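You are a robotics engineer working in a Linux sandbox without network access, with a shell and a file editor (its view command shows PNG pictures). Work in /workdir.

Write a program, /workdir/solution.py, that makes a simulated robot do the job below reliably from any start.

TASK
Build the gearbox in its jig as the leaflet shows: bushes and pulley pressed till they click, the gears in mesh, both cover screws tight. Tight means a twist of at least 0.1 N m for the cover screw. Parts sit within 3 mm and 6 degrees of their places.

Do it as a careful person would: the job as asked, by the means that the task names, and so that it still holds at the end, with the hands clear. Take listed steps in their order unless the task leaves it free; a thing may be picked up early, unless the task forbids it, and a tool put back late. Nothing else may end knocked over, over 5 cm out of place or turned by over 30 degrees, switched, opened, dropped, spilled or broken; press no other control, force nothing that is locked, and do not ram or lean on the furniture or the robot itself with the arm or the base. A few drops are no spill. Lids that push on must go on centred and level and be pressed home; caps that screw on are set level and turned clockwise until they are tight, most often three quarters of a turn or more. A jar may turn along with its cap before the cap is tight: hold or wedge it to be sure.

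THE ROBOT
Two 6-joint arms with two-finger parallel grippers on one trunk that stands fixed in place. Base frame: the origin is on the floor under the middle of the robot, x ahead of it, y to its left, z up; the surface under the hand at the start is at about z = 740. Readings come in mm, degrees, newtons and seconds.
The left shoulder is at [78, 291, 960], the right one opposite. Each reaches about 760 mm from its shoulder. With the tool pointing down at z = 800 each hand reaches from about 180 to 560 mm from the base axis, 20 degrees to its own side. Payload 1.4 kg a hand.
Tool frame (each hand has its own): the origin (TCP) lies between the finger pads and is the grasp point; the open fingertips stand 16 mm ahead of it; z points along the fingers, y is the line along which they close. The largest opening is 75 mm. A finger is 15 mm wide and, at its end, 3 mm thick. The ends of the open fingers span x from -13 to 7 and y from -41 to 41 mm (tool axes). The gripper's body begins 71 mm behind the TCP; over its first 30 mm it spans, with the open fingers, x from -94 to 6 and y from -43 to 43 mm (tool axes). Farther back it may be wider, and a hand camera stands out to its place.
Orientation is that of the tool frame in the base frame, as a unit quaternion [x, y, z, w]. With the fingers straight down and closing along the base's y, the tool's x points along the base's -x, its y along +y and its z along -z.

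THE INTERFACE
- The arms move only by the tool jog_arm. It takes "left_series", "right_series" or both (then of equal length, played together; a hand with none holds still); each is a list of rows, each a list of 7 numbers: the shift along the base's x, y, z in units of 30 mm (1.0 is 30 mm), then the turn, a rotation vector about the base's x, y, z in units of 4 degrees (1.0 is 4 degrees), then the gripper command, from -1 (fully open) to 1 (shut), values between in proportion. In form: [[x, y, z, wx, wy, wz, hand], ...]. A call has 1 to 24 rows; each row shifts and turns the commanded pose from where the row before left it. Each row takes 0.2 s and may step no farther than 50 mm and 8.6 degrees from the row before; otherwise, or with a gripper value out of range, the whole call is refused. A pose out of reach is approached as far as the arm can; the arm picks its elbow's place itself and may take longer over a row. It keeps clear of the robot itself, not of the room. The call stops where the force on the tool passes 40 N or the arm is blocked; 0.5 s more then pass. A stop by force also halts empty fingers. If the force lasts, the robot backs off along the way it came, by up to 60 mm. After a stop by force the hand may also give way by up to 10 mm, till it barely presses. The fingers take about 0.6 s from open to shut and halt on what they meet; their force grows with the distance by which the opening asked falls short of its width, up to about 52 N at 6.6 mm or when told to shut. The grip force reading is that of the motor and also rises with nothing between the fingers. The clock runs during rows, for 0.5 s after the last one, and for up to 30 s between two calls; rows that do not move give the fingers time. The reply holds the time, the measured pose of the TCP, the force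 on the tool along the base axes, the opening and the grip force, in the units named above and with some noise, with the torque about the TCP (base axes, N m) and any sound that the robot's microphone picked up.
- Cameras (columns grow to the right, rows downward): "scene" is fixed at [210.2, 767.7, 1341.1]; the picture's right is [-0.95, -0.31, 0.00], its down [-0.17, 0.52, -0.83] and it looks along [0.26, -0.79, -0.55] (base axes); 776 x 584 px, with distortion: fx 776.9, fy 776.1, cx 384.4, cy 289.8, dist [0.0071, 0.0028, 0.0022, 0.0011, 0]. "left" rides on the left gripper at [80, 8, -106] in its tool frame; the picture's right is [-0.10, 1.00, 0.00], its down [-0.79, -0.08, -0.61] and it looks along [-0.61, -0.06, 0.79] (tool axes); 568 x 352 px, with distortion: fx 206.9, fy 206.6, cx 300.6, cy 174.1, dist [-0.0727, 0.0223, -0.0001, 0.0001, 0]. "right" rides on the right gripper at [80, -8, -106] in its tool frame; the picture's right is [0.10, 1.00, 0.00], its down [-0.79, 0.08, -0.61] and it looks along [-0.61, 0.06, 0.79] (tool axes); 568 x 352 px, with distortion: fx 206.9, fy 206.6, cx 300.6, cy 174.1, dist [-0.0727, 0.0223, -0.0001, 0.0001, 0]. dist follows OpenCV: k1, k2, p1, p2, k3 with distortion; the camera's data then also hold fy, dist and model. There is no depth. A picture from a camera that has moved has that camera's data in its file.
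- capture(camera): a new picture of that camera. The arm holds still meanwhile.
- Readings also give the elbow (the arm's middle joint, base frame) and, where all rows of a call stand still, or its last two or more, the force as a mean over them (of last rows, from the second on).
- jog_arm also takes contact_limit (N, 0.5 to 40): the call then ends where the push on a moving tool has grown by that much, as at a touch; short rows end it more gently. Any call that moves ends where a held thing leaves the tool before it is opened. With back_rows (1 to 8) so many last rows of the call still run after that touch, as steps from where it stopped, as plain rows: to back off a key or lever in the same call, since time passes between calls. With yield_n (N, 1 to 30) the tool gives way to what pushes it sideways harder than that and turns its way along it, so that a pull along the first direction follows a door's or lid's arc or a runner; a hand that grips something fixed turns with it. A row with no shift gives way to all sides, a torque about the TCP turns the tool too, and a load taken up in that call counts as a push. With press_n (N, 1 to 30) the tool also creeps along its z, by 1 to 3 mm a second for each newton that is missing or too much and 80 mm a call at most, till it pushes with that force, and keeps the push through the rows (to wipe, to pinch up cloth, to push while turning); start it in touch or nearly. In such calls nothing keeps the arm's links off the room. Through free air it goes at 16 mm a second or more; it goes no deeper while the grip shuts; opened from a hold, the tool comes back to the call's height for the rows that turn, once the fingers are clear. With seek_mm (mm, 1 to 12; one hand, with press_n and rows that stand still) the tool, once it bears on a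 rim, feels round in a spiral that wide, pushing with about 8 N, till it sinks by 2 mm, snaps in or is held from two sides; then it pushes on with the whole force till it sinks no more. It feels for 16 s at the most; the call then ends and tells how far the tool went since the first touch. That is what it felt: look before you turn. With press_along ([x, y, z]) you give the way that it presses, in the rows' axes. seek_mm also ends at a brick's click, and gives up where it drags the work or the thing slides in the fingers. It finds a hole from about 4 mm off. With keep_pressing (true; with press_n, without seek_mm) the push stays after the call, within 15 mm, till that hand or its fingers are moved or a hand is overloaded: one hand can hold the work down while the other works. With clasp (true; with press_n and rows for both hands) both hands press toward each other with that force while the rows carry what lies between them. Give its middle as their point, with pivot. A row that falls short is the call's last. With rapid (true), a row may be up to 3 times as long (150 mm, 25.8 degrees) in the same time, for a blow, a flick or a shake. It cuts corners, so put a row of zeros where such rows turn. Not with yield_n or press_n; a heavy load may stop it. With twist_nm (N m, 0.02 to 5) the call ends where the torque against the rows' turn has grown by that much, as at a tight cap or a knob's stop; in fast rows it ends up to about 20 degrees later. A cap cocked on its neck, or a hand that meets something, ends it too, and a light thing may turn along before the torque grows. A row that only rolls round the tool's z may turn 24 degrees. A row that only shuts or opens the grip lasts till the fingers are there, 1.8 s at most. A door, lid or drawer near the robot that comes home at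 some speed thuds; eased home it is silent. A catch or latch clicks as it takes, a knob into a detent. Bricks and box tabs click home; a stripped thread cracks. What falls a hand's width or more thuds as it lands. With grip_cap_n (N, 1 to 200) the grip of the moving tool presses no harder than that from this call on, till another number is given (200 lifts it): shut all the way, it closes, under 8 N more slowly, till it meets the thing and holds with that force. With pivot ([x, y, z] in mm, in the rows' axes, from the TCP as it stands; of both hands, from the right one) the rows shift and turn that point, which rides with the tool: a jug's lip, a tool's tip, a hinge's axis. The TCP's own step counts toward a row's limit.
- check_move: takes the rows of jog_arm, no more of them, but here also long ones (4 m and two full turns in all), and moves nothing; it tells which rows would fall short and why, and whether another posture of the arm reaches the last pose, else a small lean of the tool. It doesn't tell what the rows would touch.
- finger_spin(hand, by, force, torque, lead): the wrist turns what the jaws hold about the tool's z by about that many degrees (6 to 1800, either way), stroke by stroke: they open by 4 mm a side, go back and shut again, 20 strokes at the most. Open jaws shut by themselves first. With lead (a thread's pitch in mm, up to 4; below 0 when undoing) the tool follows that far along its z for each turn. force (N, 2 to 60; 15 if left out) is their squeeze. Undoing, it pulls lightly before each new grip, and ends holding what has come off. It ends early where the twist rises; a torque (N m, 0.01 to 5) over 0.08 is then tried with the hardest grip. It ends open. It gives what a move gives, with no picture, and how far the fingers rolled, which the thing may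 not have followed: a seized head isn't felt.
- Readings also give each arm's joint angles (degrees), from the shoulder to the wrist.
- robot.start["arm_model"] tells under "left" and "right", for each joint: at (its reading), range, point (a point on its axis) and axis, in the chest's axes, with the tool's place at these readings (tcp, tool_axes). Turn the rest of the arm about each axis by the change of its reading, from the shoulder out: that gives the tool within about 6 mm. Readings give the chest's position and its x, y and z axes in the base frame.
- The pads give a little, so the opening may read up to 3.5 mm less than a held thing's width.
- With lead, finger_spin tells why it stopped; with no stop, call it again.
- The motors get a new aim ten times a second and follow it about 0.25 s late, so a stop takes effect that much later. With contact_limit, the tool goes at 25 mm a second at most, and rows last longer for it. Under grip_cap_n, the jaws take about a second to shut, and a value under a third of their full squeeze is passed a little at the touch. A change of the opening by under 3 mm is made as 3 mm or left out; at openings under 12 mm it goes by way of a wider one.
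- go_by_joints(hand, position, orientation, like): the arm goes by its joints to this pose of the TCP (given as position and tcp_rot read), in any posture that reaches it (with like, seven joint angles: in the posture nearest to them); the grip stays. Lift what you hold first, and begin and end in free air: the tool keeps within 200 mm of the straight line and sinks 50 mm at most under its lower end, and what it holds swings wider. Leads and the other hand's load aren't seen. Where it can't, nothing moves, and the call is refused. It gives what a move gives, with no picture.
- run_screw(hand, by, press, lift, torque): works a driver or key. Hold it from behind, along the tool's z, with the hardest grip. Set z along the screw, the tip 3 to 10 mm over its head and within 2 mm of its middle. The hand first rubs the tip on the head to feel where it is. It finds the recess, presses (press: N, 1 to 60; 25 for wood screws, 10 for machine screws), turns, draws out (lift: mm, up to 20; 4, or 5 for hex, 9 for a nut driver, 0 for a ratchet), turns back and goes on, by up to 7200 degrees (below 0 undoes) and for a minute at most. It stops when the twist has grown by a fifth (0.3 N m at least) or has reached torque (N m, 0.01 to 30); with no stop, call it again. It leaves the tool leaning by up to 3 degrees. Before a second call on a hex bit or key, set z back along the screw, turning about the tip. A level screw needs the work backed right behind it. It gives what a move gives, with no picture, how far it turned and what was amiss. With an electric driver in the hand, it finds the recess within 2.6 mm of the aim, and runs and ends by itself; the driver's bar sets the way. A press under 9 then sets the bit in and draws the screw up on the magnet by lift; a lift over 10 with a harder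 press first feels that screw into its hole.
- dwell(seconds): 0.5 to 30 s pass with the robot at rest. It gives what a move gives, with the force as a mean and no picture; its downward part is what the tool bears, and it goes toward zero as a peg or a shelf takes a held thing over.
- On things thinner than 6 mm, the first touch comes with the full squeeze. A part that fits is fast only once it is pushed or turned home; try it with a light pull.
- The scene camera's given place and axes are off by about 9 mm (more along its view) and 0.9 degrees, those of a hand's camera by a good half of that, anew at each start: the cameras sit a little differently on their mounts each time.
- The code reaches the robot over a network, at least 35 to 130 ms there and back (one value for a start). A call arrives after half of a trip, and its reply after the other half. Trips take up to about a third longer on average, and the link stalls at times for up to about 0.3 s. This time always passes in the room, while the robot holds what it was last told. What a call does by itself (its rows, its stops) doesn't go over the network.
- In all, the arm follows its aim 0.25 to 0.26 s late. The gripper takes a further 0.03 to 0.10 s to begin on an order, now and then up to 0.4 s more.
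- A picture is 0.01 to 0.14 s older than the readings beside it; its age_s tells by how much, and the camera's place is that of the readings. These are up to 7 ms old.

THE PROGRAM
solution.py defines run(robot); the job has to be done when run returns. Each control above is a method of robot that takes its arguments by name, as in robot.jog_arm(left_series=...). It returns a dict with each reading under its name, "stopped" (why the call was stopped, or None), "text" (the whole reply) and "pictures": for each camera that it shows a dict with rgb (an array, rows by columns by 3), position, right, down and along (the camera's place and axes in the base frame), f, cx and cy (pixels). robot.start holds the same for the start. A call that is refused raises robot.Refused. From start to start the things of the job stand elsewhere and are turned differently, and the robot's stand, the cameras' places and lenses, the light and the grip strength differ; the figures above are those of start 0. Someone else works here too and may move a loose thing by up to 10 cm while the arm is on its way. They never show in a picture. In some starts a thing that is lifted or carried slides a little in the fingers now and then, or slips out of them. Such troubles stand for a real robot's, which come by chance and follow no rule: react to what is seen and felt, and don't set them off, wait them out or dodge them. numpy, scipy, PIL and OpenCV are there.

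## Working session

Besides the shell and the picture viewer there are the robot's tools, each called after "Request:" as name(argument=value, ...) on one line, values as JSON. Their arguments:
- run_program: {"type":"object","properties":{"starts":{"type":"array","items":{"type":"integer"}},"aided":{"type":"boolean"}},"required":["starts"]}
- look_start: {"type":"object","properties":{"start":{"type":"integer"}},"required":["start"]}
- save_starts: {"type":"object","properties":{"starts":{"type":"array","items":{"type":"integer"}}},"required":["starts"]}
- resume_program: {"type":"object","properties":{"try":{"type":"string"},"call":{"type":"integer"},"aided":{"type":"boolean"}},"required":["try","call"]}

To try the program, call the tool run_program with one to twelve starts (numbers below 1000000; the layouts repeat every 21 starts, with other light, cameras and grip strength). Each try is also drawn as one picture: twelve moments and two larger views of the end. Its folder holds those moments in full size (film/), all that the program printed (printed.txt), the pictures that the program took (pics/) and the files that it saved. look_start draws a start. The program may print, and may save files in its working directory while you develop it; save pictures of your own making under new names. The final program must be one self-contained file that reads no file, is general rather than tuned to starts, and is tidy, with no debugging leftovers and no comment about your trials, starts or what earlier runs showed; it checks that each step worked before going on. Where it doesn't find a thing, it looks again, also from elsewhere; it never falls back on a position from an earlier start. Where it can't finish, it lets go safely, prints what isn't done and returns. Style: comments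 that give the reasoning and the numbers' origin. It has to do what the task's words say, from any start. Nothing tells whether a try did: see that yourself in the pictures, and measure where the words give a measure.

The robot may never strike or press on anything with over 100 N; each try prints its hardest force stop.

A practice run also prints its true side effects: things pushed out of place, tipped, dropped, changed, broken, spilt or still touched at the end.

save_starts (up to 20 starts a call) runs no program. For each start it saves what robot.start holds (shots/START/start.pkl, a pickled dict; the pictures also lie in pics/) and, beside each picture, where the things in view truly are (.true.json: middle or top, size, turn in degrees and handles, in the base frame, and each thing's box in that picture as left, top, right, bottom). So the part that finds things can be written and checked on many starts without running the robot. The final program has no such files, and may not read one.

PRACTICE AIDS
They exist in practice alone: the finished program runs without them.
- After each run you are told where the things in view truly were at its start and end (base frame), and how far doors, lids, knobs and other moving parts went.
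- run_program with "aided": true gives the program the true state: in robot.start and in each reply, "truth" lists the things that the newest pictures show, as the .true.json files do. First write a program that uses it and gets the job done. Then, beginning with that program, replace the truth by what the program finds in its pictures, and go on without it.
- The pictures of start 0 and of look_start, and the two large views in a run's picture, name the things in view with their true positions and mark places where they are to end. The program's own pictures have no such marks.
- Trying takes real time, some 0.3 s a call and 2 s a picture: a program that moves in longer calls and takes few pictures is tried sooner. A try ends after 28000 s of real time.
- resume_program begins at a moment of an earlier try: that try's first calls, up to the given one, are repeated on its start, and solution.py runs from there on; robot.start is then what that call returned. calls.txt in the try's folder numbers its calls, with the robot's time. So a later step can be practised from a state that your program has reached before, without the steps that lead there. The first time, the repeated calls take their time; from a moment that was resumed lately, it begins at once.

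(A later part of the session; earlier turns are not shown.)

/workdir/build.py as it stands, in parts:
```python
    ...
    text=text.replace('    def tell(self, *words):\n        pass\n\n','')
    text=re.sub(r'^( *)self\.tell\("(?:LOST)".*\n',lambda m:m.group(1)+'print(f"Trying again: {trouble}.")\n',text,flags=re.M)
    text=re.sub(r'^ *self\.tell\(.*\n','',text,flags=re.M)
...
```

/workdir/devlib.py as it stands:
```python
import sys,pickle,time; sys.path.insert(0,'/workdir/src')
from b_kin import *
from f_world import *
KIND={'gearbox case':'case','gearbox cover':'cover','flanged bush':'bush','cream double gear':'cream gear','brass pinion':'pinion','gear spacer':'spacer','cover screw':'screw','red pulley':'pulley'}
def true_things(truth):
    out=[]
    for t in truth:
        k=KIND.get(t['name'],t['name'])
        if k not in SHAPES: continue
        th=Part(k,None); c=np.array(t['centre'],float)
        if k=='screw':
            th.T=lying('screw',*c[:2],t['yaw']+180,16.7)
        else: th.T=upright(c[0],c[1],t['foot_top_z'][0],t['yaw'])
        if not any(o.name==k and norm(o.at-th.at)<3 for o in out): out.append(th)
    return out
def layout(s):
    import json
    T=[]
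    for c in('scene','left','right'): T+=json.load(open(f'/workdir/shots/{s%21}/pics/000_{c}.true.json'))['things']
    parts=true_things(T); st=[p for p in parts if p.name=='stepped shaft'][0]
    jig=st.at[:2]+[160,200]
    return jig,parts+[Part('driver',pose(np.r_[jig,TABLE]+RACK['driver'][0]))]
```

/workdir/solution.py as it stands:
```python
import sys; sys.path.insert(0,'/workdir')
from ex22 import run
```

```bash
cd /workdir; for s in 205 100 16 37 203 14; do echo "#### $s"; grep -E '^(=====|LOST|FAILED|found in|found again|closer|candidate|in hand|END|HELD|opening|early|at grasp|  screw|Trace)' runs/043_start$s/log.txt | cut -c1-210; done
```

```text
#### 205
candidate screw [661.1  16.2 743.5] 1.84 3 [0.7 0.5]
candidate screw [640.8 246.5 743.5] 0.9 3 [0.2 0.2]
candidate screw [ 367.4 -130.9  743.5] 0.78 3 [0.4 0.6 0.6 0.4]
candidate screw [ 410.4 -370.6  743.5] 0.54 3 [0.2 0.2]
  screw true [656.  19. 744.] tilt 84 yaw -39.0 | err [ 1.4  0.4 -0.3] lean 85.0 
  screw true [ 356. -132.  742.] tilt 90 yaw 165.0 | err [-1.1 -0.4  1.7] lean 85.0
early bush [706.9 -66.  740. ] True
===== bush r y-2 p50 at[699. -66. 764.] room6.3 least3.1 -> r y29 p50 at[502.  54. 764.] room13.3 least0.2 #49 t78 cpu16
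at grasp [ 1.   0.5  1.5  0.  -0.3  0. ]
opening 13.3 14.1
in hand bush 0.82 [ 0.5  0.4  0.2 -0.   0.2  0. ] 13.3 true [701. -64. 766.] tilt 1 yaw -115.0 | err [ 0.9 -0.2 -1.3] lean 0.4
in hand bush 0.85 [-0.3  0.4 -0.3 -0.1  0.1  0.1] 13.3 true [505.  57. 765.] tilt 1 yaw -79.0 | err [-0.7  0.5 -1. ] lean 0.6
in hand bush 0.76 [-0.3  0.4 -0.3 -0.  -0.   0. ] 13.3 true [504.  59. 752.] tilt 1 yaw -79.0 | err [ 1.3 -0.2  0.3] lean 0.2
early screw [675.6  25.5 742.2] True
===== screw r y16 p50 at[657.  17. 755.] room5.2 least1.0 -> r y59 p50 at[389.  12. 755.] room6.0 least0.3 #74 t118 cpu39
at grasp [-0.4  0.6 -0.4 -0.   0.   0.2]
opening 3.3 4.8
in hand screw 0.64 [-0.3  0.1 -0.3  0.   0.2  0. ] 3.3 true [654.  20. 760.] tilt 84 yaw 51.0 | err [ 1.8 -0.3 -0.4] lean 84.0
in hand screw 0.57 [-0.7 -0.  -0.5 -0.   0.4 -0. ] 3.3 true [383.  17. 759.] tilt 85 yaw 100.0 | err [ 2.4  1.2 -0.3] lean 85.0
in hand screw 0.86 [-0.9  0.2 -0.8  0.   0.6  0.1] 3.3 true [384.  17. 748.] tilt 85 yaw 102.0 | err [2.2 1.9 0.5] lean 85.0
===== screw r y21 p30 at[ 358. -135.  757.] room6.0 least0.9 -> r y29 p30 at[481. -46. 757.] room6.0 least0.2 #99 t170 cpu48
at grasp [ 1.3  0.9 -0.2  0.2  0.  -0.1]
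opening 3.3 4.8
in hand screw 0.58 [ 0.2 -0.2  0.1  0.  -0.1  0. ] 3.3 true [ 354. -132.  764.] tilt 90 yaw 123.0 | err [-0.5 -0.6  1.1] lean 85.1
in hand screw 0.66 [ 0.5 -0.2  0.3 -0.  -0.1 -0. ] 3.3 true [479. -44. 755.] tilt 90 yaw 114.0 | err [-1.7 -0.9  1.1] lean 85.0
in hand screw 0.57 [ 0.3 -0.2  0.2  0.   0.  -0. ] 3.3 true [480. -42. 747.] tilt 90 yaw 147.0 | err [-0.9 -1.   1.2] lean 85.4
===== screw l y-149 p-30 at[468. -54. 757.] room5.9 least1.3 -> l y-30 p55 at[583.   9. 820.] room30.0 least0.2 #120 t200 cpu49
at grasp [ 0.4  0.1 -0.1 -0.2  0.  -0. ]
opening 9.2 9.6
in hand screw 0.73 [ 0.1 -0.2  0.1  0.  -0.  -0. ] 9.2 true [478. -41. 762.] tilt 84 yaw 95.0 | err [ 0.7  0.2 -0.2] lean 84.9
in hand screw 0.62 [-0.1 -0.  -0.1  0.  -0.  -0. ] 9.2 true [588.   4. 824.] tilt 2 yaw 166.0 | err [ 0.2 -0.5 -0.3] lean 0.1
HELD OVER PLACE true [588.   4. 824.] tilt 2 yaw 166.0 | err [ 0.2 -0.5 -0.3] lean 0.1 9.2
===== aside screw l y59 p-30 at[ 396. -111.  757.] room6.0 least1.5 #134 t225 cpu50
in hand screw 0.79 [-0.   0.1  0.2 -0.  -0.1  0.1] 9.2 true [ 386. -124.  768.] tilt 84 yaw -52.0 | err [-0.6 -0.3 -1.2] lean 84.9
in hand screw 0.63 [-0.1  0.1 -0.  -0.1 -0.   0.1] 9.2 true [ 384. -122.  749.] tilt 84 yaw -51.0 | err [-0.6 -0.4 -0.9] lean 84.9
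END calls 141 pics 54 t 237.1
#### 100
candidate screw [667.2  17.9 743.5] 1.74 3 [0.7 0.5]
candidate screw [ 373.2 -129.8  743.5] 0.71 3 [0.4 0.7 0.4 0.4]
candidate screw [647.9 248.9 743.5] 0.61 3 [0.2 0.3]
candidate screw [ 417.  -368.9  743.5] 0.49 3 [0.2 0.3]
  screw true [656.  19. 744.] tilt 84 yaw -39.0 | err [ 1.4 -0.2 -0.3] lean 85.0 
  screw true [ 356. -132.  742.] tilt 90 yaw 165.0 | err [-1.9 -0.5  1.7] lean 85.0
early bush [713.  -64.5 740. ] True
===== bush r y0 p50 at[705. -64. 764.] room6.3 least2.0 -> r y29 p50 at[508.  55. 764.] room13.3 least0.2 #47 t80 cpu13
at grasp [ 1.2 -0.4  1.4  0.  -0.2 -0.1]
opening 13.4 14.1
in hand bush 0.84 [ 0.9  0.3  0.4 -0.   0.1  0. ] 13.4 true [699. -65. 762.] tilt 1 yaw -114.0 | err [ 0.3  0.2 -0.5] lean 1.1
in hand bush 0.76 [ 0.2  0.3 -0.1 -0.  -0.   0. ] 13.4 true [508.  56. 762.] tilt 1 yaw -84.0 | err [-0.6  0.2  0.7] lean 0.4
in hand bush 0.69 [ 0.1  0.3 -0.1 -0.   0.   0. ] 13.4 true [507.  59. 750.] tilt 0 yaw -84.0 | err [0.2 0.4 0.6] lean 0.2
early screw [681.5  26.4 742.2] True
===== screw r y16 p50 at[663.  18. 755.] room5.1 least1.0 -> r y59 p50 at[395.  13. 755.] room6.0 least0.3 #68 t116 cpu38
at grasp [-1.3  1.1 -0.4  0.   0.1  0.2]
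opening 3.2 4.8
in hand screw 0.54 [-0.2 -0.1 -0.1 -0.   0.1 -0. ] 3.2 true [654.  17. 758.] tilt 83 yaw 36.0 | err [ 0.9 -0.2  0. ] lean 84.1
in hand screw 0.7 [-0.5 -0.1 -0.5 -0.   0.4 -0. ] 3.2 true [389.  19. 759.] tilt 84 yaw 78.0 | err [0.7 0.4 0.5] lean 84.9
in hand screw 0.95 [-0.5  0.2 -0.6  0.   0.4  0. ] 3.2 true [388.  18. 745.] tilt 84 yaw 76.0 | err [0.4 0.6 0.6] lean 84.6
===== screw r y25 p30 at[ 363. -134.  757.] room6.0 least2.7 -> r y29 p30 at[487. -45. 757.] room6.0 least0.2 #95 t173 cpu46
at grasp [ 0.6 -0.7 -0.2 -0.1 -0.  -0. ]
opening 3.2 4.8
in hand screw 0.63 [ 0.2 -0.   0.1  0.  -0.1  0. ] 3.2 true [ 355. -131.  761.] tilt 90 yaw 113.0 | err [-1.2 -0.6  1.4] lean 85.1
in hand screw 0.79 [ 0.3 -0.1  0.2  0.   0.1  0. ] 3.2 true [479. -47. 756.] tilt 90 yaw 113.0 | err [-2.1 -1.1  1.1] lean 84.5
in hand screw 0.64 [ 0.2 -0.2  0.2  0.   0.1  0. ] 3.2 true [480. -46. 747.] tilt 90 yaw 118.0 | err [-0.6 -0.4  1. ] lean 84.8
===== screw l y-149 p-30 at[474. -52. 757.] room5.9 least1.3 -> l y-30 p55 at[589.  10. 820.] room30.0 least0.2 #117 t205 cpu47
at grasp [ 0.  -0.6  0.  -0.1 -0.2  0.1]
opening 9.3 9.6
in hand screw 0.75 [ 0.3 -0.2  0.4  0.  -0.  -0. ] 9.3 true [478. -41. 763.] tilt 84 yaw 96.0 | err [ 0.   0.  -0.8] lean 84.6
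in hand screw 0.57 [-0.2  0.1 -0.2 -0.  -0.  -0. ] 9.3 true [589.   2. 825.] tilt 0 yaw 165.0 | err [ 1.  -0.5  0.5] lean 0.2
HELD OVER PLACE true [589.   2. 825.] tilt 0 yaw 165.0 | err [ 1.  -0.5  0.5] lean 0.2 9.3
===== aside screw l y59 p-30 at[ 401. -110.  758.] room6.0 least1.4 #131 t231 cpu48
in hand screw 0.72 [ 0.2 -0.   0.3 -0.  -0.   0. ] 9.3 true [ 387. -123.  766.] tilt 84 yaw -49.0 | err [-0.7 -0.3 -1. ] lean 85.0
in hand screw 0.6 [ 0.2 -0.1  0.   0.   0.  -0. ] 9.3 true [ 385. -122.  750.] tilt 84 yaw -49.0 | err [ 0.  -0.1 -1. ] lean 85.0
END calls 140 pics 53 t 245.5
#### 16
candidate screw [672.   26.5 743.5] 1.99 3 [0.7 0.5]
candidate screw [ 378.  -120.4  743.5] 0.76 3 [0.4 0.6 0.4 0.4]
candidate screw [668.5 257.8 743.5] 0.71 3 [0.2 0.3]
candidate screw [372.8 167.8 743.5] 0.64 3 [0.2 0.3 0.3 0.3]
candidate screw [ 420.4 -360.3  743.5] 0.5 3 [0.2 0.1]
candidate screw [373.  247.3 743.5] 0.47 2 [0.4 0.3 0.2 0.4]
candidate screw [372.7 195.9 743.5] 0.41 3 [0.3 0.2 0.2 0.3]
candidate screw [ 377.9 -121.6  743.5] 0.46 1 [0.3 0.6 0.4 0.3]
closer screw [ 368.  -124.2  743.7] [(np.float64(0.58), 'true [ 356. -132.  742.] tilt 90 yaw 165.0 | err [-0.3 -0.9  1.7] lean 85.0')]
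  screw true [656.  19. 744.] tilt 84 yaw -39.0 | err [ 0.9 -0.9 -0.3] lean 85.0 
  screw true [ 356. -132.  742.] tilt 90 yaw 165.0 | err [-0.3 -0.9  1.7] lean 85.0
early bush [717.2 -55.6 740. ] True
===== bush r y0 p50 at[710. -56. 764.] room6.3 least2.0 -> r y29 p50 at[513.  64. 764.] room13.3 least0.2 #49 t90 cpu14
at grasp [ 1.3  0.6  2.1  0.1 -0.3  0. ]
opening 13.4 14.1
in hand bush 0.8 [ 0.1 -0.   0.1  0.   0.2 -0. ] 13.4 true [700. -66. 761.] tilt 1 yaw -114.0 | err [-0.3  0.4 -0. ] lean 0.9
in hand bush 0.83 [ 0.1  0.1  0.1  0.   0.3 -0. ] 13.4 true [508.  60. 763.] tilt 1 yaw -84.0 | err [-1.7 -0.2  0.1] lean 0.3
in hand bush 0.81 [ 0.2  0.1  0.1  0.   0.1 -0. ] 13.4 true [507.  60. 752.] tilt 1 yaw -84.0 | err [-0.  -0.2  0.1] lean 0.2
early screw [685.5  34.9 742.2] True
===== screw r y16 p50 at[667.  26. 755.] room5.1 least0.9 -> r y59 p50 at[399.  22. 755.] room6.0 least0.3 #76 t129 cpu40
at grasp [-0.6  1.1 -0.7  0.1 -0.1 -0. ]
opening 3.2 4.8
in hand screw 0.48 [-0.5  0.  -0.4  0.   0.3  0. ] 3.2 true [655.  19. 760.] tilt 84 yaw 33.0 | err [ 1.5 -0.   0.6] lean 84.5
in hand screw 0.78 [-0.5 -0.1 -0.5 -0.   0.4 -0. ] 3.2 true [387.  15. 758.] tilt 85 yaw 83.0 | err [0.8 1.3 1.1] lean 85.1
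in hand screw 0.88 [-0.4  0.  -0.5  0.   0.3  0. ] 3.2 true [388.  17. 748.] tilt 85 yaw 85.0 | err [0.6 0.9 0.6] lean 85.3
===== screw r y24 p15 at[ 372. -124.  757.] room5.8 least0.3 -> r y-60 p15 at[ 402. -147.  757.] room5.8 least0.8 #100 t182 cpu47
at grasp [-0.3 -0.6  0.  -0.3  0.  -0.2]
opening 3.2 4.8
in hand screw 0.44 [-0.1  0.  -0.2 -0.  -0.  -0. ] 3.2 true [ 355. -132.  762.] tilt 90 yaw 109.0 | err [-0.3 -0.5  1.8] lean 84.9
in hand screw 0.41 [-0.1  0.  -0.1 -0.   0.1 -0. ] 3.2 true [ 387. -152.  757.] tilt 90 yaw 44.0 | err [-1.1 -0.   1.7] lean 85.1
in hand screw 0.36 [-0.1  0.1 -0.1 -0.   0.1  0. ] 3.2 true [ 386. -153.  745.] tilt 90 yaw 41.0 | err [0.1 0.2 1.6] lean 85.2
===== screw r y119 p-30 at[ 393. -131.  757.] room5.9 least0.7 -> r y30 p55 at[594.   7. 820.] room30.0 least0.2 #120 t213 cpu49
at grasp [-1.2 -1.5 -0.2 -0.3  0.1 -0.2]
opening 9.4 9.6
LOST the screw slipped out of the fingers #131 t229 cpu49
candidate screw [ 400.5 -138.   743.5] 1.99 2 [0.7 0.5]
found again screw [ 411.2 -159.1  740. ] true [ 387. -148.  744.] tilt 84 yaw 8.0 | err [ 0.1 -0.2 -0.3] lean 85.0
===== screw l y-120 p-25 at[393.  12. 758.] room5.8 least0.8 -> l y-30 p60 at[594.  19. 820.] room18.9 least0.2 #138 t239 cpu50
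at grasp [-0.1  1.  -0.3  0.2  0.1  0.1]
opening 9.4 9.6
in hand screw 0.72 [ 0.4  0.   0.4 -0.  -0.   0. ] 9.4 true [384.  20. 763.] tilt 84 yaw 124.0 | err [-0.5  0.6 -0.9] lean 85.1
in hand screw 0.63 [ 0.1 -0.   0.1  0.  -0.   0. ] 9.4 true [586.   5. 822.] tilt 2 yaw 163.0 | err [ 0.7 -0.5 -0.1] lean 0.4
HELD OVER PLACE true [586.   5. 822.] tilt 2 yaw 163.0 | err [ 0.7 -0.5 -0.1] lean 0.4 9.4
===== aside screw l y-150 p-25 at[388.  16. 758.] room6.3 least1.1 #153 t263 cpu51
in hand screw 0.69 [ 0.4  0.   0.3 -0.  -0.   0.1] 9.4 true [388.  19. 764.] tilt 84 yaw 94.0 | err [ 0.2 -0.4 -0.7] lean 85.0
in hand screw 0.46 [ 0.1 -0.1 -0.  -0.   0.   0. ] 9.4 true [388.  18. 747.] tilt 84 yaw 94.0 | err [ 0.  -1.1  1.1] lean 85.1
END calls 160 pics 61 t 276.1
#### 37
candidate screw [681.2  32.1 743.5] 1.94 3 [0.7 0.5]
candidate screw [ 386.6 -116.2  743.5] 0.75 3 [0.5 0.6 0.4 0.4]
candidate screw [ 428.5 -355.9  743.5] 0.53 3 [0.2 0.1]
candidate screw [658.2 262.3 743.5] 0.47 3 [0.2 0.2]
  screw true [656.  19. 744.] tilt 84 yaw -39.0 | err [ 0.6 -0.1 -0.3] lean 85.0 
  screw true [ 356. -132.  742.] tilt 90 yaw 165.0 | err [-1.  -0.6  1.7] lean 85.0
early bush [726.4 -50.9 740. ] True
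===== bush r y-1 p50 at[719. -51. 764.] room6.3 least2.4 -> r y29 p50 at[522.  69. 764.] room13.3 least0.2 #47 t76 cpu13
at grasp [ 0.4 -0.6 -1.4 -0.1  0.2 -0.2]
opening 13.1 14.1
in hand bush 0.83 [-0.   0.2 -0.  -0.   0.1  0. ] 13.1 true [699. -64. 762.] tilt 1 yaw -109.0 | err [-0.8 -0.4 -0.1] lean 1.0
in hand bush 0.89 [-0.1  0.3 -0.1 -0.   0.2  0. ] 13.1 true [508.  59. 762.] tilt 1 yaw -78.0 | err [-2.6 -0.6 -0.1] lean 0.0
in hand bush 0.79 [-0.   0.3 -0.1 -0.   0.   0. ] 13.1 true [508.  58. 749.] tilt 1 yaw -78.0 | err [-1.2 -0.1  0.1] lean 0.3
early screw [694.4  39.9 742.2] True
===== screw r y15 p50 at[676.  31. 755.] room5.9 least1.0 -> r y59 p50 at[408.  27. 755.] room6.0 least0.3 #70 t111 cpu39
at grasp [-0.3 -1.5  0.1 -0.1  0.3  0.2]
opening 3.4 4.8
in hand screw 0.45 [-0.1 -0.  -0.1 -0.   0.1 -0. ] 3.4 true [652.  17. 758.] tilt 84 yaw 41.0 | err [1.3 0.4 0.1] lean 83.9
in hand screw 0.63 [-0.1 -0.1 -0.2 -0.   0.1 -0. ] 3.4 true [387.  17. 758.] tilt 85 yaw 86.0 | err [0.2 0.1 0.7] lean 85.3
in hand screw 0.97 [-0.3  0.1 -0.4  0.   0.3  0. ] 3.4 true [388.  18. 747.] tilt 85 yaw 84.0 | err [-0.2  0.8  0.9] lean 84.9
===== screw r y24 p30 at[ 378. -120.  757.] room6.0 least0.8 -> r y29 p30 at[501. -31. 757.] room6.0 least0.2 #96 t172 cpu48
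at grasp [ 0.5  0.8  0.   0.  -0.   0.1]
opening 3.4 4.8
in hand screw 0.52 [-0. -0. -0.  0.  0.  0.] 3.4 true [ 356. -132.  763.] tilt 90 yaw -97.0 | err [ 0.1 -0.1  1. ] lean 85.1
in hand screw 0.8 [ 0.3 -0.   0.2  0.   0.   0. ] 3.4 true [478. -44. 757.] tilt 90 yaw -39.0 | err [-0.7 -0.5  0.7] lean 84.9
in hand screw 0.52 [ 0.1 -0.3  0.2  0.   0.1 -0. ] 3.4 true [480. -43. 747.] tilt 90 yaw -90.0 | err [-0.3 -0.7  1.8] lean 84.9
===== screw l y-149 p-30 at[487. -39. 757.] room5.9 least1.3 -> l y-30 p55 at[603.  24. 820.] room30.0 least0.2 #114 t198 cpu49
at grasp [-0.7  0.8 -0.7 -0.1 -0.  -0. ]
opening 9.4 9.6
in hand screw 0.83 [ 0.5 -0.6  0.3  0.2  0.  -0.2] 9.4 true [479. -43. 761.] tilt 84 yaw -38.0 | err [-0.1  0.3 -0. ] lean 84.9
in hand screw 0.65 [-0.  -0.1 -0.   0.   0.  -0. ] 9.4 true [588.   3. 826.] tilt 2 yaw 135.0 | err [ 0.7 -0.4  0.4] lean 0.3
HELD OVER PLACE true [588.   3. 826.] tilt 2 yaw 135.0 | err [ 0.7 -0.4  0.4] lean 0.3 9.4
===== aside screw l y59 p-30 at[ 415. -126.  758.] room6.1 least1.6 #130 t224 cpu50
in hand screw 0.69 [ 0.3 -0.3  0.2  0.1  0.  -0.1] 9.4 true [ 385. -153.  767.] tilt 85 yaw 171.0 | err [ 0.  -0.9 -0.6] lean 85.4
in hand screw 0.49 [ 0.1 -0.3  0.   0.   0.  -0. ] 9.4 true [ 385. -152.  749.] tilt 84 yaw 172.0 | err [-0.4 -0.2 -0.7] lean 85.0
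END calls 141 pics 53 t 238.7
#### 203
candidate screw [603.7 -97.5 743.5] 1.85 3 [0.4 0.7]
candidate screw [439.9 -38.2 743.5] 1.64 3 [0.4 0.3]
candidate screw [ 497.8 -423.2  743.5] 0.49 3 [0.3 0.2]
candidate screw [440.9 -38.4 743.5] 1.45 1 [0.7 0.6]
closer screw [441.6 -36.1 743.7] [(np.float64(0.74), 'true [449. -32. 744.] tilt 84 yaw 43.0 | err [ 1.3  0.6 -0.3] lean 85.0')]
  screw true [605. -95. 744.] tilt 84 yaw -156.0 | err [ 0.4  0.1 -0.3] lean 85.0 
  screw true [449. -32. 744.] tilt 84 yaw 43.0 | err [ 1.3  0.6 -0.3] lean 85.0
early screw [ 582.5 -106.3  742.2] True
===== screw r y22 p40 at[606. -97. 757.] room6.6 least0.3 -> r y59 p40 at[420. 175. 757.] room6.6 least0.3 #52 t99 cpu32
at grasp [-0.8  0.  -1.  -0.1 -0.1 -0.1]
opening 9.2 9.6
in hand screw 0.41 [ 0.2  0.   0.1 -0.  -0.1 -0. ] 9.2 true [605. -95. 762.] tilt 84 yaw -169.0 | err [ 2.3  1.8 -0. ] lean 85.0
in hand screw 0.2 [-0.  -0.1 -0.1 -0.   0.  -0. ] 9.2 true [425. 169. 761.] tilt 84 yaw -134.0 | err [0.5 2.5 1.3] lean 84.9
in hand screw 0.12 [ 0.  0.  0. -0. -0.  0.] 9.2 true [424. 168. 747.] tilt 84 yaw -134.0 | err [0.4 2.  1.2] lean 85.0
END calls 79 pics 32 t 152.2
#### 14
candidate screw [589.1 -99.2 743.5] 1.88 3 [0.4 0.7]
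candidate screw [425.3 -39.8 743.5] 1.59 3 [0.5 0.3]
candidate screw [ 483.5 -425.   743.5] 0.41 3 [0.4 0.2]
candidate screw [422.9 -42.8 743.5] 1.41 1 [0.8 0.5]
closer screw [426.9 -37.5 743.7] [(np.float64(0.76), 'true [444. -39. 744.] tilt 84 yaw 121.0 | err [ 4.4  4.9 -0.3] lean 85.0')]
  screw true [605. -95. 744.] tilt 84 yaw -156.0 | err [ 0.5  0.2 -0.3] lean 85.0 
  screw true [444. -39. 744.] tilt 84 yaw 121.0 | err [ 4.4  4.9 -0.3] lean 85.0
early screw [ 567.7 -107.9  742.2] True
===== screw r y23 p40 at[591. -98. 757.] room6.6 least0.3 -> r y59 p40 at[405. 173. 757.] room6.6 least0.3 #51 t92 cpu31
at grasp [-0.8  0.8  0.7 -0.2  0.2 -0.1]
opening 9.6 9.6
in hand screw 0.45 [ 0.2  0.5 -0.   0.  -0.1  0.1] 9.6 true [604. -95. 762.] tilt 84 yaw -163.0 | err [ 2.1  0.7 -0.3] lean 85.2
in hand screw 0.49 [-0.2 -0.2 -0.1 -0.   0.1 -0.1] 9.6 true [423. 169. 760.] tilt 84 yaw -127.0 | err [0.9 2.7 0.5] lean 85.3
in hand screw 0.1 [-0.  0. -0. -0.  0.  0.] 9.6 true [422. 168. 748.] tilt 84 yaw -126.0 | err [0.7 2.2 0.6] lean 85.2
END calls 73 pics 32 t 141.9
```

```bash
cd /workdir; for d in runs/035_* runs/039_*; do echo "$d: $(grep -E '^(LOST|FAILED)' $d/log.txt | sed 's/ #.*//' | tr '\n' ';')"; done; for d in runs/036_* runs/040_*; do echo "$d: $(tr '\n' ' ' < $d/printed.txt | sed 's/Trying again: //g' | cut -c1-330)"; done; sed -n '/#120/,/#131/p' runs/043_start16/log.txt | cut -c1-200
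```

```text
runs/035_start10: LOST the bush is no longer where it was;FAILED the bush did not click;FAILED the hand does not get to the pinion;
runs/035_start11: 
runs/035_start13: LOST the pinion is no longer where it was;
runs/035_start15: LOST the cover is no longer where it was;LOST the screw is not in its place;
runs/035_start16: FAILED the hand does not get to the bush;LOST the bush is no longer where it was;LOST the bush is no longer where it was;LOST the bush is no longer where it was;LOST the bush is no longer where it was;LOST the bush is no longer where it was;LOST the bush is no longer where it was;FAILED the screw lies the other way round;
runs/035_start17: LOST the bush is no longer where it was;
runs/035_start2: FAILED no hand can take the cover;FAILED no hand can take the cover;FAILED no hand can take the cover;FAILED no hand can take the cover;FAILED no hand can take the cover;FAILED no hand can take the cover;FAILED no hand can take the cover;
runs/035_start20: FAILED the hand does not get to the blue gear;LOST the screw is not between the fingers;
runs/035_start3: 
runs/035_start7: 
runs/035_start8: 
runs/035_start9: 
runs/039_start10: 
runs/039_start100: LOST the screw is not between the fingers;FAILED the screw lies the other way round;LOST the screw is not in its place;FAILED not to be found: screw;FAILED not to be found: screw;FAILED not to be found: screw;FAILED not to be found: screw;
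runs/039_start101: FAILED the screw would not go in;
runs/039_start15: LOST the cover slipped out of the fingers;
runs/039_start16: FAILED the screw would not go in;FAILED the screw lies the other way round;
runs/039_start2: 
runs/039_start20: LOST the bush is no longer where it was;
runs/039_start43: LOST the pinion is no longer where it was;
runs/039_start50: 
runs/039_start51: LOST the screw is no longer where it was;
runs/039_start60: 
runs/039_start7: LOST the cover is no longer where it was;
runs/036_start100: the bush is no longer where it was. the bush did not click. the bush is not between the fingers. not to be found: bush. not to be found: bush. not to be found: bush. not to be found: bush. not to be found: bush. Gave up: not to be found: bush. Not done: bush, bush, stepped shaft, short shaft, black shaft, cream gear, pinion, spa
runs/036_start101: the bush did not click. the bush is no longer where it was. not to be found: bush. not to be found: bush. not to be found: bush. not to be found: bush. not to be found: bush. Gave up: not to be found: bush. Not done: bush, stepped shaft, short shaft, black shaft, cream gear, pinion, spacer, blue gear, cover, screw, screw, pulley
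runs/036_start102: The gearbox is built. 
runs/036_start103: The gearbox is built. 
runs/036_start104: the screw is not between the fingers. The gearbox is built. 
runs/036_start105: the spacer is no longer where it was. the screw would not go in. The gearbox is built. 
runs/036_start106: the cover is no longer where it was. The gearbox is built. 
runs/036_start107: the bush is no longer where it was. the cover is no longer where it was. The gearbox is built. 
runs/036_start108: the bush is no longer where it was. The gearbox is built. 
runs/036_start109: The gearbox is built. 
runs/036_start110: the cover is no longer where it was. the cover would not go in. the cover is no longer where it was. The gearbox is built. 
runs/036_start111: The gearbox is built. 
runs/040_start200: the blue gear is no longer where it was. The gearbox is built. 
runs/040_start201: The gearbox is built. 
runs/040_start202: the cream gear is no longer where it was. The gearbox is built. 
runs/040_start203: no hand can take the screw. no hand can take the screw. no hand can take the screw. no hand can take the screw. no hand can take the screw. no hand can take the screw. no hand can take the screw. Gave up: no hand can take the screw. Not done: case, bush, bush, bush, stepped shaft, short shaft, black shaft, cream gear, pinion, sp
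runs/040_start204: the screw lies the other way round. the screw stands 5 mm off its place. The gearbox is built. 
runs/040_start205: the bush is no longer where it was. the cover slipped out of the fingers. the screw lies the other way round. the screw slipped out of the fingers. not to be found: screw. not to be found: screw. not to be found: screw. not to be found: screw. not to be found: screw. Gave up: not to be found: screw. Not done: screw, pulley 
runs/040_start206: The gearbox is built. 
runs/040_start207: The gearbox is built. 
runs/040_start208: The gearbox is built. 
runs/040_start209: The gearbox is built. 
runs/040_start210: the screw is not between the fingers. The gearbox is built. 
runs/040_start211: The gearbox is built. 
===== screw r y119 p-30 at[ 393. -131.  757.] room5.9 least0.7 -> r y30 p55 at[594.   7. 820.] room30.0 least0.2 #120 t213 cpu49
locate screw 0.66 [ 1.1  0.3  0.  -0.  -0.  -0.5] 180
locate screw 0.6 [ 0.4  0.2  0.   0.  -0.   0.4] 134
at grasp [-1.2 -1.5 -0.2 -0.3  0.1 -0.2]
opening 9.4 9.6
  !! 131 stopped in row 6 (right hand): the held thing left the tool; the commanded pose is now the measured one
LOST the screw slipped out of the fingers #131 t229 cpu49
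```

```bash
cd /workdir && cat src/g_arm.py && cat dry.py
```

```text
from b_kin import *
from f_world import *
# ---------------------------------------------------------------- the arms

def weight_torque(points, axes, weights):
    """Torque in N m on each joint from weights, each given as (joints that carry it, where, kg)."""
    torque = np.zeros(6)
    for carried_by, at, mass in weights:
        arm = at - points[:carried_by]
        torque[:carried_by] += 9.81e-3 * mass * (arm[:, 0] * axes[:carried_by, 1] - arm[:, 1] * axes[:carried_by, 0])
    return torque


class Calibration:
    """What lies between one arm's readings and its true pose, learnt from its camera's pictures.

    The rows are: joint offsets, sag per N m of weight, play in the gears, a nudge of the arm's base
    and a nudge of the camera on its mount. Sag, play and the base's tilt are what this make of arm
    measures on average; the spreads are how much one arm differs from the next. All is measured
    from the jig, so the base's nudge also takes up the error of the jig's first sighting."""

    USUAL = np.array([[0, 0.6, 0, 0, 0, 0], [0, 0.04, 0.04, 0.4, 0.85, 0], [0.11, 0.02, 0, 0, 0.06, 0.02],
                      [0, 0, 0, 0, -1.05, 0], [0, 0, 0, 0, 0, 0]])
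    SPREAD = np.array([[0.8, 0.8, 0.9, 3, 2.2, 2.8], [1e-3, 0.02, 0.04, 0.1, 0.3, 1e-3], [0.03, 0.01, 0.02, 0.02, 0.03, 0.02],
                       [20, 18, 5, 0.3, 0.45, 0.5], [4, 4, 5.5, 0.45, 0.45, 0.45]])
    # What stays unexplained from picture to picture, and between a finger's outline and its model.
    SCATTER = np.diag([0.45, 0.45, 0.3, 0.06, 0.06, 0.09]) ** 2
    FINGER_SCATTER = np.diag([0.3, 0.3, 0.3, 0.3, 0.3, 0.3]) ** 2

    def __init__(self, side):
        self.side, self.values = side, self.USUAL.copy()
        self.covariance = np.diag(self.SPREAD.ravel() ** 2)
        self.sightings, self.finger_sightings = [], []
        self.load = np.zeros(3), 0.0                # its middle in the tool frame, and its mass

    @property
    def base(self):
        return pose(BASES[self.side] + self.values[3, :3], turn(self.values[3, 3:])) @ pose(-BASES[self.side])

    @property
    def mount(self):
        return nudged(camera_mount(self.side), self.values[4])

    def bends(self, joints, play):
        """The three causes of a joint's error, each per unit of its value."""
        T, points, axes = forward(self.side, joints)
        # Rough masses of upper arm, forearm, wrist and gripper, and what the gripper carries.
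        weights = [(2, (points[1] + points[2]) / 2, 1.5), (3, (points[2] + points[3]) / 2, 1.0),
                   (4, (points[3] + points[4]) / 2, 0.4), (6, apply(T, (-36, 0, -106)), 1.0),
                   (6, apply(T, self.load[0]), self.load[1])]
        return np.array([np.ones(6), weight_torque(points, axes, weights), -play])

    @property
    def make_up(self):
        """The mm by which the arm reaches further ahead than it reads, making up for the offset of its wrist's pitch."""
        return 3.9 * self.values[0, 3] + 1

    def shortfall(self, joints):
        """The elbow adds the make-up as if reach went in step with it. Toward full stretch it doesn't,
        and the tool falls short by the term of second order."""
        swing, shoulder, bend = np.radians(joints[:3]) - (0, 0, FOREARM_BEND)
        outward = np.sin(shoulder + bend / 2) * circle(swing) + np.cos(shoulder + bend / 2) * UP
        extra = abs(self.make_up * outward[0])
        return outward * np.clip(extra ** 2 * np.cos(bend) / (UPPER_ARM * np.sin(bend) ** 2 + 3), 0, 0.8 * extra)

    def tool(self, joints, play):
        joints = joints + np.sum(self.values[:3] * self.bends(joints, play), 0)
        return self.base @ shifted(forward(self.side, joints)[0], -self.shortfall(joints))

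    def joints_for(self, T):
        """The joint readings at which the tool truly has the pose T, and their degrees to spare."""
        T = inverse(self.base) @ T
        joints, spare = joints_for(self.side, T, self.make_up)
        for _ in range(6 if joints[2] < 55 else 1):
            joints = joints_for(self.side, shifted(T, self.shortfall(joints)))[0]
        joints = joints - np.sum(self.values[:3] * self.bends(joints, np.zeros(6)), 0)
        return joints, min(spare + 1.5, spare_at(joints))

    def camera(self, joints, play, bends=None):
        """The camera's true pose and its change with each of the thirty values."""
        bends = self.bends(joints, play) if bends is None else bends
        joints, base = joints + np.sum(self.values[:3] * bends, 0), self.base
        T, points, axes = forward(self.side, joints)
        T, points, axes = base @ shifted(T, -self.shortfall(joints)), apply(base, points), axes @ base[:3, :3].T
        camera = T @ self.mount
        by_joint = np.c_[np.radians(np.cross(axes, camera[:3, 3] - points)), axes].T
        by_base = np.eye(6)
        by_base[:3, 3:] = np.radians(np.cross(np.eye(3), camera[:3, 3] - points[0])).T
        return camera, np.hstack([by_joint * b for b in bends] + [by_base, np.kron(np.eye(2), T[:3, :3])])

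    def expect(self, joints, play):
        """Where the camera should be, with the covariance of that."""
        camera, slopes = self.camera(joints, play)
        return camera, slopes @ self.covariance @ slopes.T + self.SCATTER

    def saw_bench(self, joints, play, T, stiffness, pull):
        soften = np.linalg.inv(np.eye(6) + stiffness @ self.SCATTER)
        self.sightings.append((joints, self.bends(joints, play), T, soften @ stiffness, soften @ pull))
        # The first pictures are the most varied, the last ones are nearest to the work in hand.
        self.sightings = self.sightings[:24] + self.sightings[24:][-50:]
        self.solve()

    def saw_fingers(self, T, stiffness, pull):
        soften = np.linalg.inv(np.eye(6) + stiffness @ self.FINGER_SCATTER)
        self.finger_sightings.append((T, soften @ stiffness, soften @ pull))
        self.solve()

    def solve(self):
        for _ in range(3 if len(self.sightings) < 12 else 1):
            normal = np.diag(self.SPREAD.ravel() ** -2.0)
            wish = normal @ (self.USUAL - self.values).ravel()
            terms = [(*self.camera(joints, None, bends), *rest) for joints, bends, *rest in self.sightings]
            terms += [(self.mount, np.eye(30)[24:], *seen) for seen in self.finger_sightings]
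            for expected, slopes, T, stiffness, pull in terms:
                miss = step_between(expected, T)
                weight = 1.0 if len(self.sightings) < 8 else 1 / np.sqrt(1 + miss @ stiffness @ miss / 20)
                normal = normal + weight * slopes.T @ stiffness @ slopes
                wish = wish + weight * slopes.T @ (stiffness @ miss + pull)
            self.covariance = np.linalg.inv(normal)
            self.values = self.values + (self.covariance @ wish).reshape(5, 6)


class Arm:
    """One arm: its readings, its true pose, and moves given as true poses."""

    # Degrees by which friction holds each joint behind its command, measured in free air.
    DRAG = np.array([0.13, 0.4, 0.25, 0.3, 0.28, 0.22])
    # N m for each degree that a joint is held off its command, measured by pressing on the bench.
    STIFFNESS = np.radians([80.0, 80, 80, 10, 10, 10])

    def __init__(self, robot, side):
        self.robot, self.side = robot, side
        self.calibration = Calibration(side)
        self.joints, self.play, self.droop = None, np.zeros(6), np.zeros(6)
        self.held, self.held_at, self.taken_at = None, None, None
        self.heard, self.adrift = [], False
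        self.note(robot.start)
        self.command, self.grip = self.read.copy(), 1 - min(self.opening, 75) / 37.5

    def note(self, reply):
        self.reply = reply
        reading = lambda name: reply[f"{self.side}_{name}"]
        self.read = pose(reading("position"), Rotation.from_quat(reading("tcp_rot")).as_matrix())
        self.opening, self.force = reading("opening"), np.array(reply.get(f"{self.side}_mean force", reading("force")))
        self.torque = np.array(reading("ft_torque"))
        self.heard += [line[6:].strip() for line in reply.get("text", "").splitlines() if line.startswith("heard:")]
        joints = joints_for(self.side, self.read)[0]
        if self.joints is not None:
            self.play = np.clip(self.play + (joints - self.joints) / 0.15, -1, 1)
        self.joints = joints
        self.place(self.calibration.tool(self.joints, self.play))

    def carry(self, part, held_at=None):
        self.held, self.held_at, self.taken_at = part, held_at, held_at
        self.calibration.load = (apply(held_at, part.middle), MASSES.get(part.name, 0.0)) if part else (np.zeros(3), 0.0)

    def has_slid(self, down):
        self.carry(self.held, inverse(self.T) @ shifted(self.T @ self.held_at, -down * UP))
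        self.place(self.T)

    def loss(self):
        part = self.held
        self.carry(None)
        return Lost(part, "slipped out of the fingers")

    def place(self, T):
        self.T = T
        if self.held:
            self.held.T = self.T @ self.held_at

    @property
    def at(self):
        return self.T[:3, 3]

    def jog(self, commands, opening=None, rest=0, **options):
        """Send commanded poses, one row each unless it is too long. Gives the last reply."""
        if opening is not None:
            self.grip = 1 - np.clip(opening, 0, 75) / 37.5
        steps, last = [], self.command
        for T in commands:
            step = step_between(last, T)
            count = int(np.ceil(max(norm(step[:3]) / 45, norm(step[3:]) / 8, 1)))
            steps, last = steps + [step / count] * count, T
        steps += [np.zeros(6)] * rest
        for first in range(0, len(steps), 24):
            batch = steps[first:first + 24]
            rows = [[*map(float, step / [30, 30, 30, 4, 4, 4]), float(self.grip)] for step in batch]
            reply = self.robot.jog_arm(**{f"{self.side}_series": rows}, **options)
            self.note(reply)
            for step in batch:
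                self.command = nudged(self.command, step)
            if reply["stopped"] or "out of reach" in reply["text"]:
                self.command, self.adrift = self.read.copy(), True
                if self.held and "left the tool" in reply["text"]:
                    raise self.loss()
                break
        return reply

    def bias(self, joints):
        """How far the command has to lie from the joints for them to stay where they are."""
        T, points, axes = forward(self.side, joints)
        middle, mass = self.calibration.load
        return self.droop - weight_torque(points, axes, [(6, apply(T, middle), mass)]) / self.STIFFNESS

    def bend(self, joints, force, at=(0, 0, 12)):
        """How far the soft joints' command has to lie from them for the tool's point `at` to bear down with a force.
        A plain overshoot would push some 30 degrees aslant."""
        T, points, axes = forward(self.side, joints)
        return np.sum(np.cross(apply(T, at) - points, -force * UP) * axes, axis=1) / 1000 / self.STIFFNESS

    def follow(self, path, learn=0.0, bearing=0.0, **options):
        """Run along a row of joint angles, each command led by the joints' drag and droop. A tool that is
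        `bearing` down with some force keeps doing so.

        In free air, the share `learn` of the miss at the end is put down to droop. After a stop,
        though, the robot has changed its command, and the whole miss tells by how much."""
        commands, last = [], self.joints
        lead = joints_for(self.side, self.command)[0] - last - self.bias(last) - self.bend(last, bearing)
        for joints in path:
            lead = np.clip(lead + 2 * (joints - last), -self.DRAG, self.DRAG)
            commands.append(forward(self.side, joints + lead + self.bias(joints) + self.bend(joints, bearing))[0])
            last = joints
        reply = self.jog(commands, **options)
        if learn and not reply["stopped"]:
            if self.adrift or np.abs(last - self.joints).max() > 2.5:
                self.command, self.adrift = forward(self.side, self.joints + lead + self.bias(self.joints))[0], False
            else:
                # Droop stays within about a degree. What goes beyond is the robot's own count of the command, which drifts.
                wanted = self.droop + learn * (last - self.joints)
                self.droop = np.clip(wanted, -1.2, 1.2)
                if (wanted != self.droop).any():
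                    self.command = forward(self.side, joints_for(self.side, self.command)[0] - wanted + self.droop)[0]
        return reply

    def line(self, T, speed=60.0, **options):
        """Go straight to the true pose T at about `speed` mm a second, slower at both ends."""
        step = step_between(self.T, T)
        rows = max(norm(step[:3]), 3 * norm(step[3:]), 0.1) / (0.2 * speed)
        offset = self.joints - self.calibration.joints_for(self.T)[0]
        shares = eased(rows) if speed > 15 else np.linspace(0, 1, int(np.ceil(rows)) + 1)[1:]
        return self.follow([self.calibration.joints_for(nudged(self.T, step * share))[0] + offset * (1 - share)
                            for share in shares], **options)

    def settle(self, T, within=0.6, upward=1.0, tries=4):
        """Creep to T in free air till the miss is `within` mm sideways and `upward` mm in height."""
        for _ in range(tries):
            miss = step_between(self.T, T)
            if norm(miss[:2]) < within and abs(miss[2]) < upward and norm(miss[3:]) < 0.8:
                return
            self.line(T, 10 if norm(miss[:3]) < 6 else 40, learn=0.4)

    def push(self, force, at=(0, 0, 12), rows=3, and_back=False):
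        """Bear down with the tool's point `at` on what is under it."""
        start, bend = joints_for(self.side, self.command)[0], self.bend(self.joints, force, at)
        shares = np.linspace(0, 1, rows + 1)
        shares = np.r_[shares[1:], 1, shares[-2::-1] if and_back else []]
        return self.jog([forward(self.side, start + bend * share)[0] for share in shares])

    def set_opening(self, opening, **options):
        return self.jog([], opening, rest=3, **options)


def eased(rows):
    """Shares of a way that would take `rows` rows at full speed, starting and ending gently."""
    speeds = np.r_[0.4, 0.8, np.ones(max(0, int(np.ceil(rows - 2.4)))), 0.7, 0.35, 0.15]
    return np.cumsum(speeds) / speeds.sum()
"""dry.py seed0 seed1 [real|rand]: kinematic dry run of the job (no pictures); real = the 21 layouts, rand = random layouts"""
import sys,time;sys.path.insert(0,'/workdir/src')
from dev_run import *
from devlib import layout
class Bot:
    class Refused(Exception): pass
    def __init__(s):
        s.T={k:forward(k,np.array([15. if k=='left' else -15,0,95,72,0,0]))[0] for k in SIDES};s.o=dict(left=75,right=75);s.t=0;s.n=0;s.start=s.rep();s.width=9.2;s.short=0
    def rep(s,txt=''):
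        r=dict(stopped=None,text=txt)
        for k in SIDES: r.update({k+'_position':s.T[k][:3,3],k+'_tcp_rot':Rotation.from_matrix(s.T[k][:3,:3]).as_quat(),k+'_opening':s.o[k],k+'_force':[0,0,0],k+'_ft_torque':[0,0,0]})
        return r
    def jog_arm(s,**k):
        side='left' if 'left_series' in k else 'right';rows=np.array(k[side+'_series']);assert len(rows)<=24;s.t+=.2*len(rows)+.6;s.n+=1
        for r in rows:
            T=nudged(s.T[side],r[:6]*[30,30,30,4,4,4])
            if joints_for(side,T)[1]<-.3: s.short+=1;return s.rep('out of reach')
            s.T[side]=T
        s.o[side]=max(37.5*(1-rows[-1,6]),s.width if rows[-1,6]==1 else 0);return s.rep('heard: snap')
class Dry(Job):
    truth=lambda s,p:''
    describe=Dev.describe
    def tell(s,*a):
        if a[0]=='=====': s.out.append('%s %s%s'%(a[1][:3],a[2][0],a[2].split()[2][1:])+('!%s'%a[2].split('room')[1][:3] if float(a[2].split('room')[1].split()[0])<3 else ''))
        elif a[0] in('FAILED','LOST'): s.out.append('<<%s>>'%a[1])
        elif a[0] in('entry','back out'): s.out[-1]+='^' if a[0]=='entry' else '~'
        elif a[0]=='early': s.out.append('EARLY' if a[3] else 'NOEARLY')
        elif a[0]=='strokes': s.out.append('[%s%d/%d]'%(a[2][0],a[3],a[4][0]-a[4][1]))
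        elif a[0]=='===== rake': s.out.append('RAKE %s %d'%(a[1],norm(a[2])))
        if s.verbose: print(*a)
    def look(s,arm): arm.place(arm.calibration.tool(arm.joints,arm.play));return True
    def locate(s,*a): pass
    def peer(s,*a,**k): return None
    def check_hold(s,arm): pass
    def confirm(s,*a): pass
    def measure(s,part,view,e): part.T=e;return 1,0
    def survey(s): pass
    def take(s,part,stop): s.robot.width=stop.grip.width;super().take(part,stop);s.robot.width=9.2 if 0 else stop.grip.width
    def run_down(s,screw,seat):
        screw.T=seat;arm,at,yaws=s.reach_for(screw,True);s.robot.width=9.2
        s.stroke(arm,[at(3,yaws[0])]+[at(3,y) for y in yaws],0,.1);arm.line(at(20,yaws[0]),30)
    def tighten(s,screw,seat):
        arm,at,yaws=s.reach_for(screw,False)
        s.stroke(arm,[at(.3,yaws[0])]+[at(0,y) for y in yaws],0,.1);arm.line(at(12,yaws[0]),30)
    def persist(s,work,*a):
        try: return work(*a)
        except Failed as t:
            s.tell('FAILED','%s @%s'%(t,[tuple((p.centre-s.jig)[:2].round().astype(int).tolist()) for p in s.loose(a[0].name)]));raise
Arm.DRAG=Arm.DRAG*0;Arm.push=lambda *a,**k:0;Arm.bias=lambda s,j:0*j
def setup(seed,mode):
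    g=np.random.default_rng(seed);j=Dry(Bot());j.out=[''];j.verbose=0
    jig,parts=layout(seed%21);j.fixtures=fx=fixtures(jig)
    for p in parts:
        if p.name=='screw':
            c=p.centre
            for _ in range(50):
                y=g.uniform(0,360);p.T=lying("screw",*c[:2],y,16.7)
                if min(gap_to(apply(p.T,p.skin),o).min() for o in [*parts,*fx.values()] if o is not p and o.name not in('bench','leaflet'))>3: break
    if mode=='rand':
        pool={}
        for n in range(21):
            jg,ps=layout(n)
            for p in ps: pool.setdefault(p.name if p.name in('case','cover') else 'x' if p.name!='driver' else 'd',[]).append((p.centre[:2]-jg,heading(p.T[:3,0])))
        done=[p for p in parts if p.name in RACK]
        for p in sorted(parts,key=lambda p:-p.reach):
            if p.name in RACK: continue
            while 1:
                P=pool.get(p.name,pool['x']);c,y=P[g.integers(len(P))];c=c+jig+g.normal(0,12,2);y=y+g.normal(0,8) if p.reach>60 else g.uniform(0,360)
                p.T=lying("screw",*c[:2],y,16.7) if p.name=='screw' else upright(*c,TABLE,y);sk=apply(p.T,p.skin)
                if min(norm(c-b[:2]) for b in BASES.values())<690 and c[0]>283 and sk[:,0].min()>jig[0]-238 and c[0]<jig[0]+132 and c[1]>jig[1]-290 and min(gap_to(sk,o).min() for o in done)>15 and min(gap_to(sk,fx[k]).min() for k in('jig','rack','holder','other kit'))>8: break
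            done.append(p)
    j.parts=parts
    x=max([g.uniform(115,165)]+[(apply(p.T,p.skin)[:,0].max()-jig[0]+15) for p in parts if -250<p.at[1]-jig[1]<190])
    fx['leaflet']=Thing('leaflet',[sheet(-1,-215,215)],upright(jig[0]+x,jig[1]-25,TABLE,0))
    for arm in j.arms.values():
        c=arm.calibration;c.values[0]+=g.normal(0,1,6)*[.4,.6,.6,2.5,1.5,2];c.values[3,:3]+=g.normal(0,1,3)*[3,2.5,4]+[3.5*c.values[0,3],0,0];c.values[4,:3]+=g.normal(0,1,3)*[3,3.5,5];arm.note(j.robot.start)
    return j
if __name__=='__main__':
  for seed in range(int(sys.argv[1]),int(sys.argv[2])):
    j=setup(seed,sys.argv[3]);j.verbose=len(sys.argv)>4;t=time.process_time()
    import io,contextlib
    with contextlib.redirect_stdout(sys.stdout if j.verbose else io.StringIO()): j.build()
    print(seed,'L%d'%(seed%21),'OK' if len(j.built)==15 else 'FAIL','|'.join(j.out),'t%.0f short%d cpu%.0f'%(j.robot.t,j.robot.short,time.process_time()-t),flush=True)
```

```bash
cd /workdir && (OMP_NUM_THREADS=1 python3 dry.py 14 15 real > d0.txt & OMP_NUM_THREADS=1 python3 dry.py 16 17 real > d1.txt; wait); cut -c1-400 d0.txt d1.txt; python3 build.py final && cp solution.py final_044.py && cp -r src src_bak_044 && python3 -c "import solution" && diff final_040.py final_044.py | grep -c '^[<>]'
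```

```text
14 L14 OK |EARLY|scr r40|cas r30~^|bus r25~|bus r25|bus r25|ste r25^|sho r25~|bla r25^|cre r25~^|pin r25|spa r20|blu r30|cov l55^^|scr l35|scr r-30|[r30/105]|[r25/35]|scr r-30|[r25/150]|[r15/35]|pul l40 t544 short0 cpu35
16 L16 OK |EARLY|scr r45!2.7|cas r30^|bus r50~|bus r35|bus r35|bus r40|ste r35^|sho r35~|bla r30^|cre r35~^|pin r35|spa r45|blu r35|cov l65^^|scr l-30|[l45/90]|[l35/35]|scr r10|scr r-30|[r35/105]|[r25/35]|pul l45 t571 short0 cpu42
final 2372 lines
50
```

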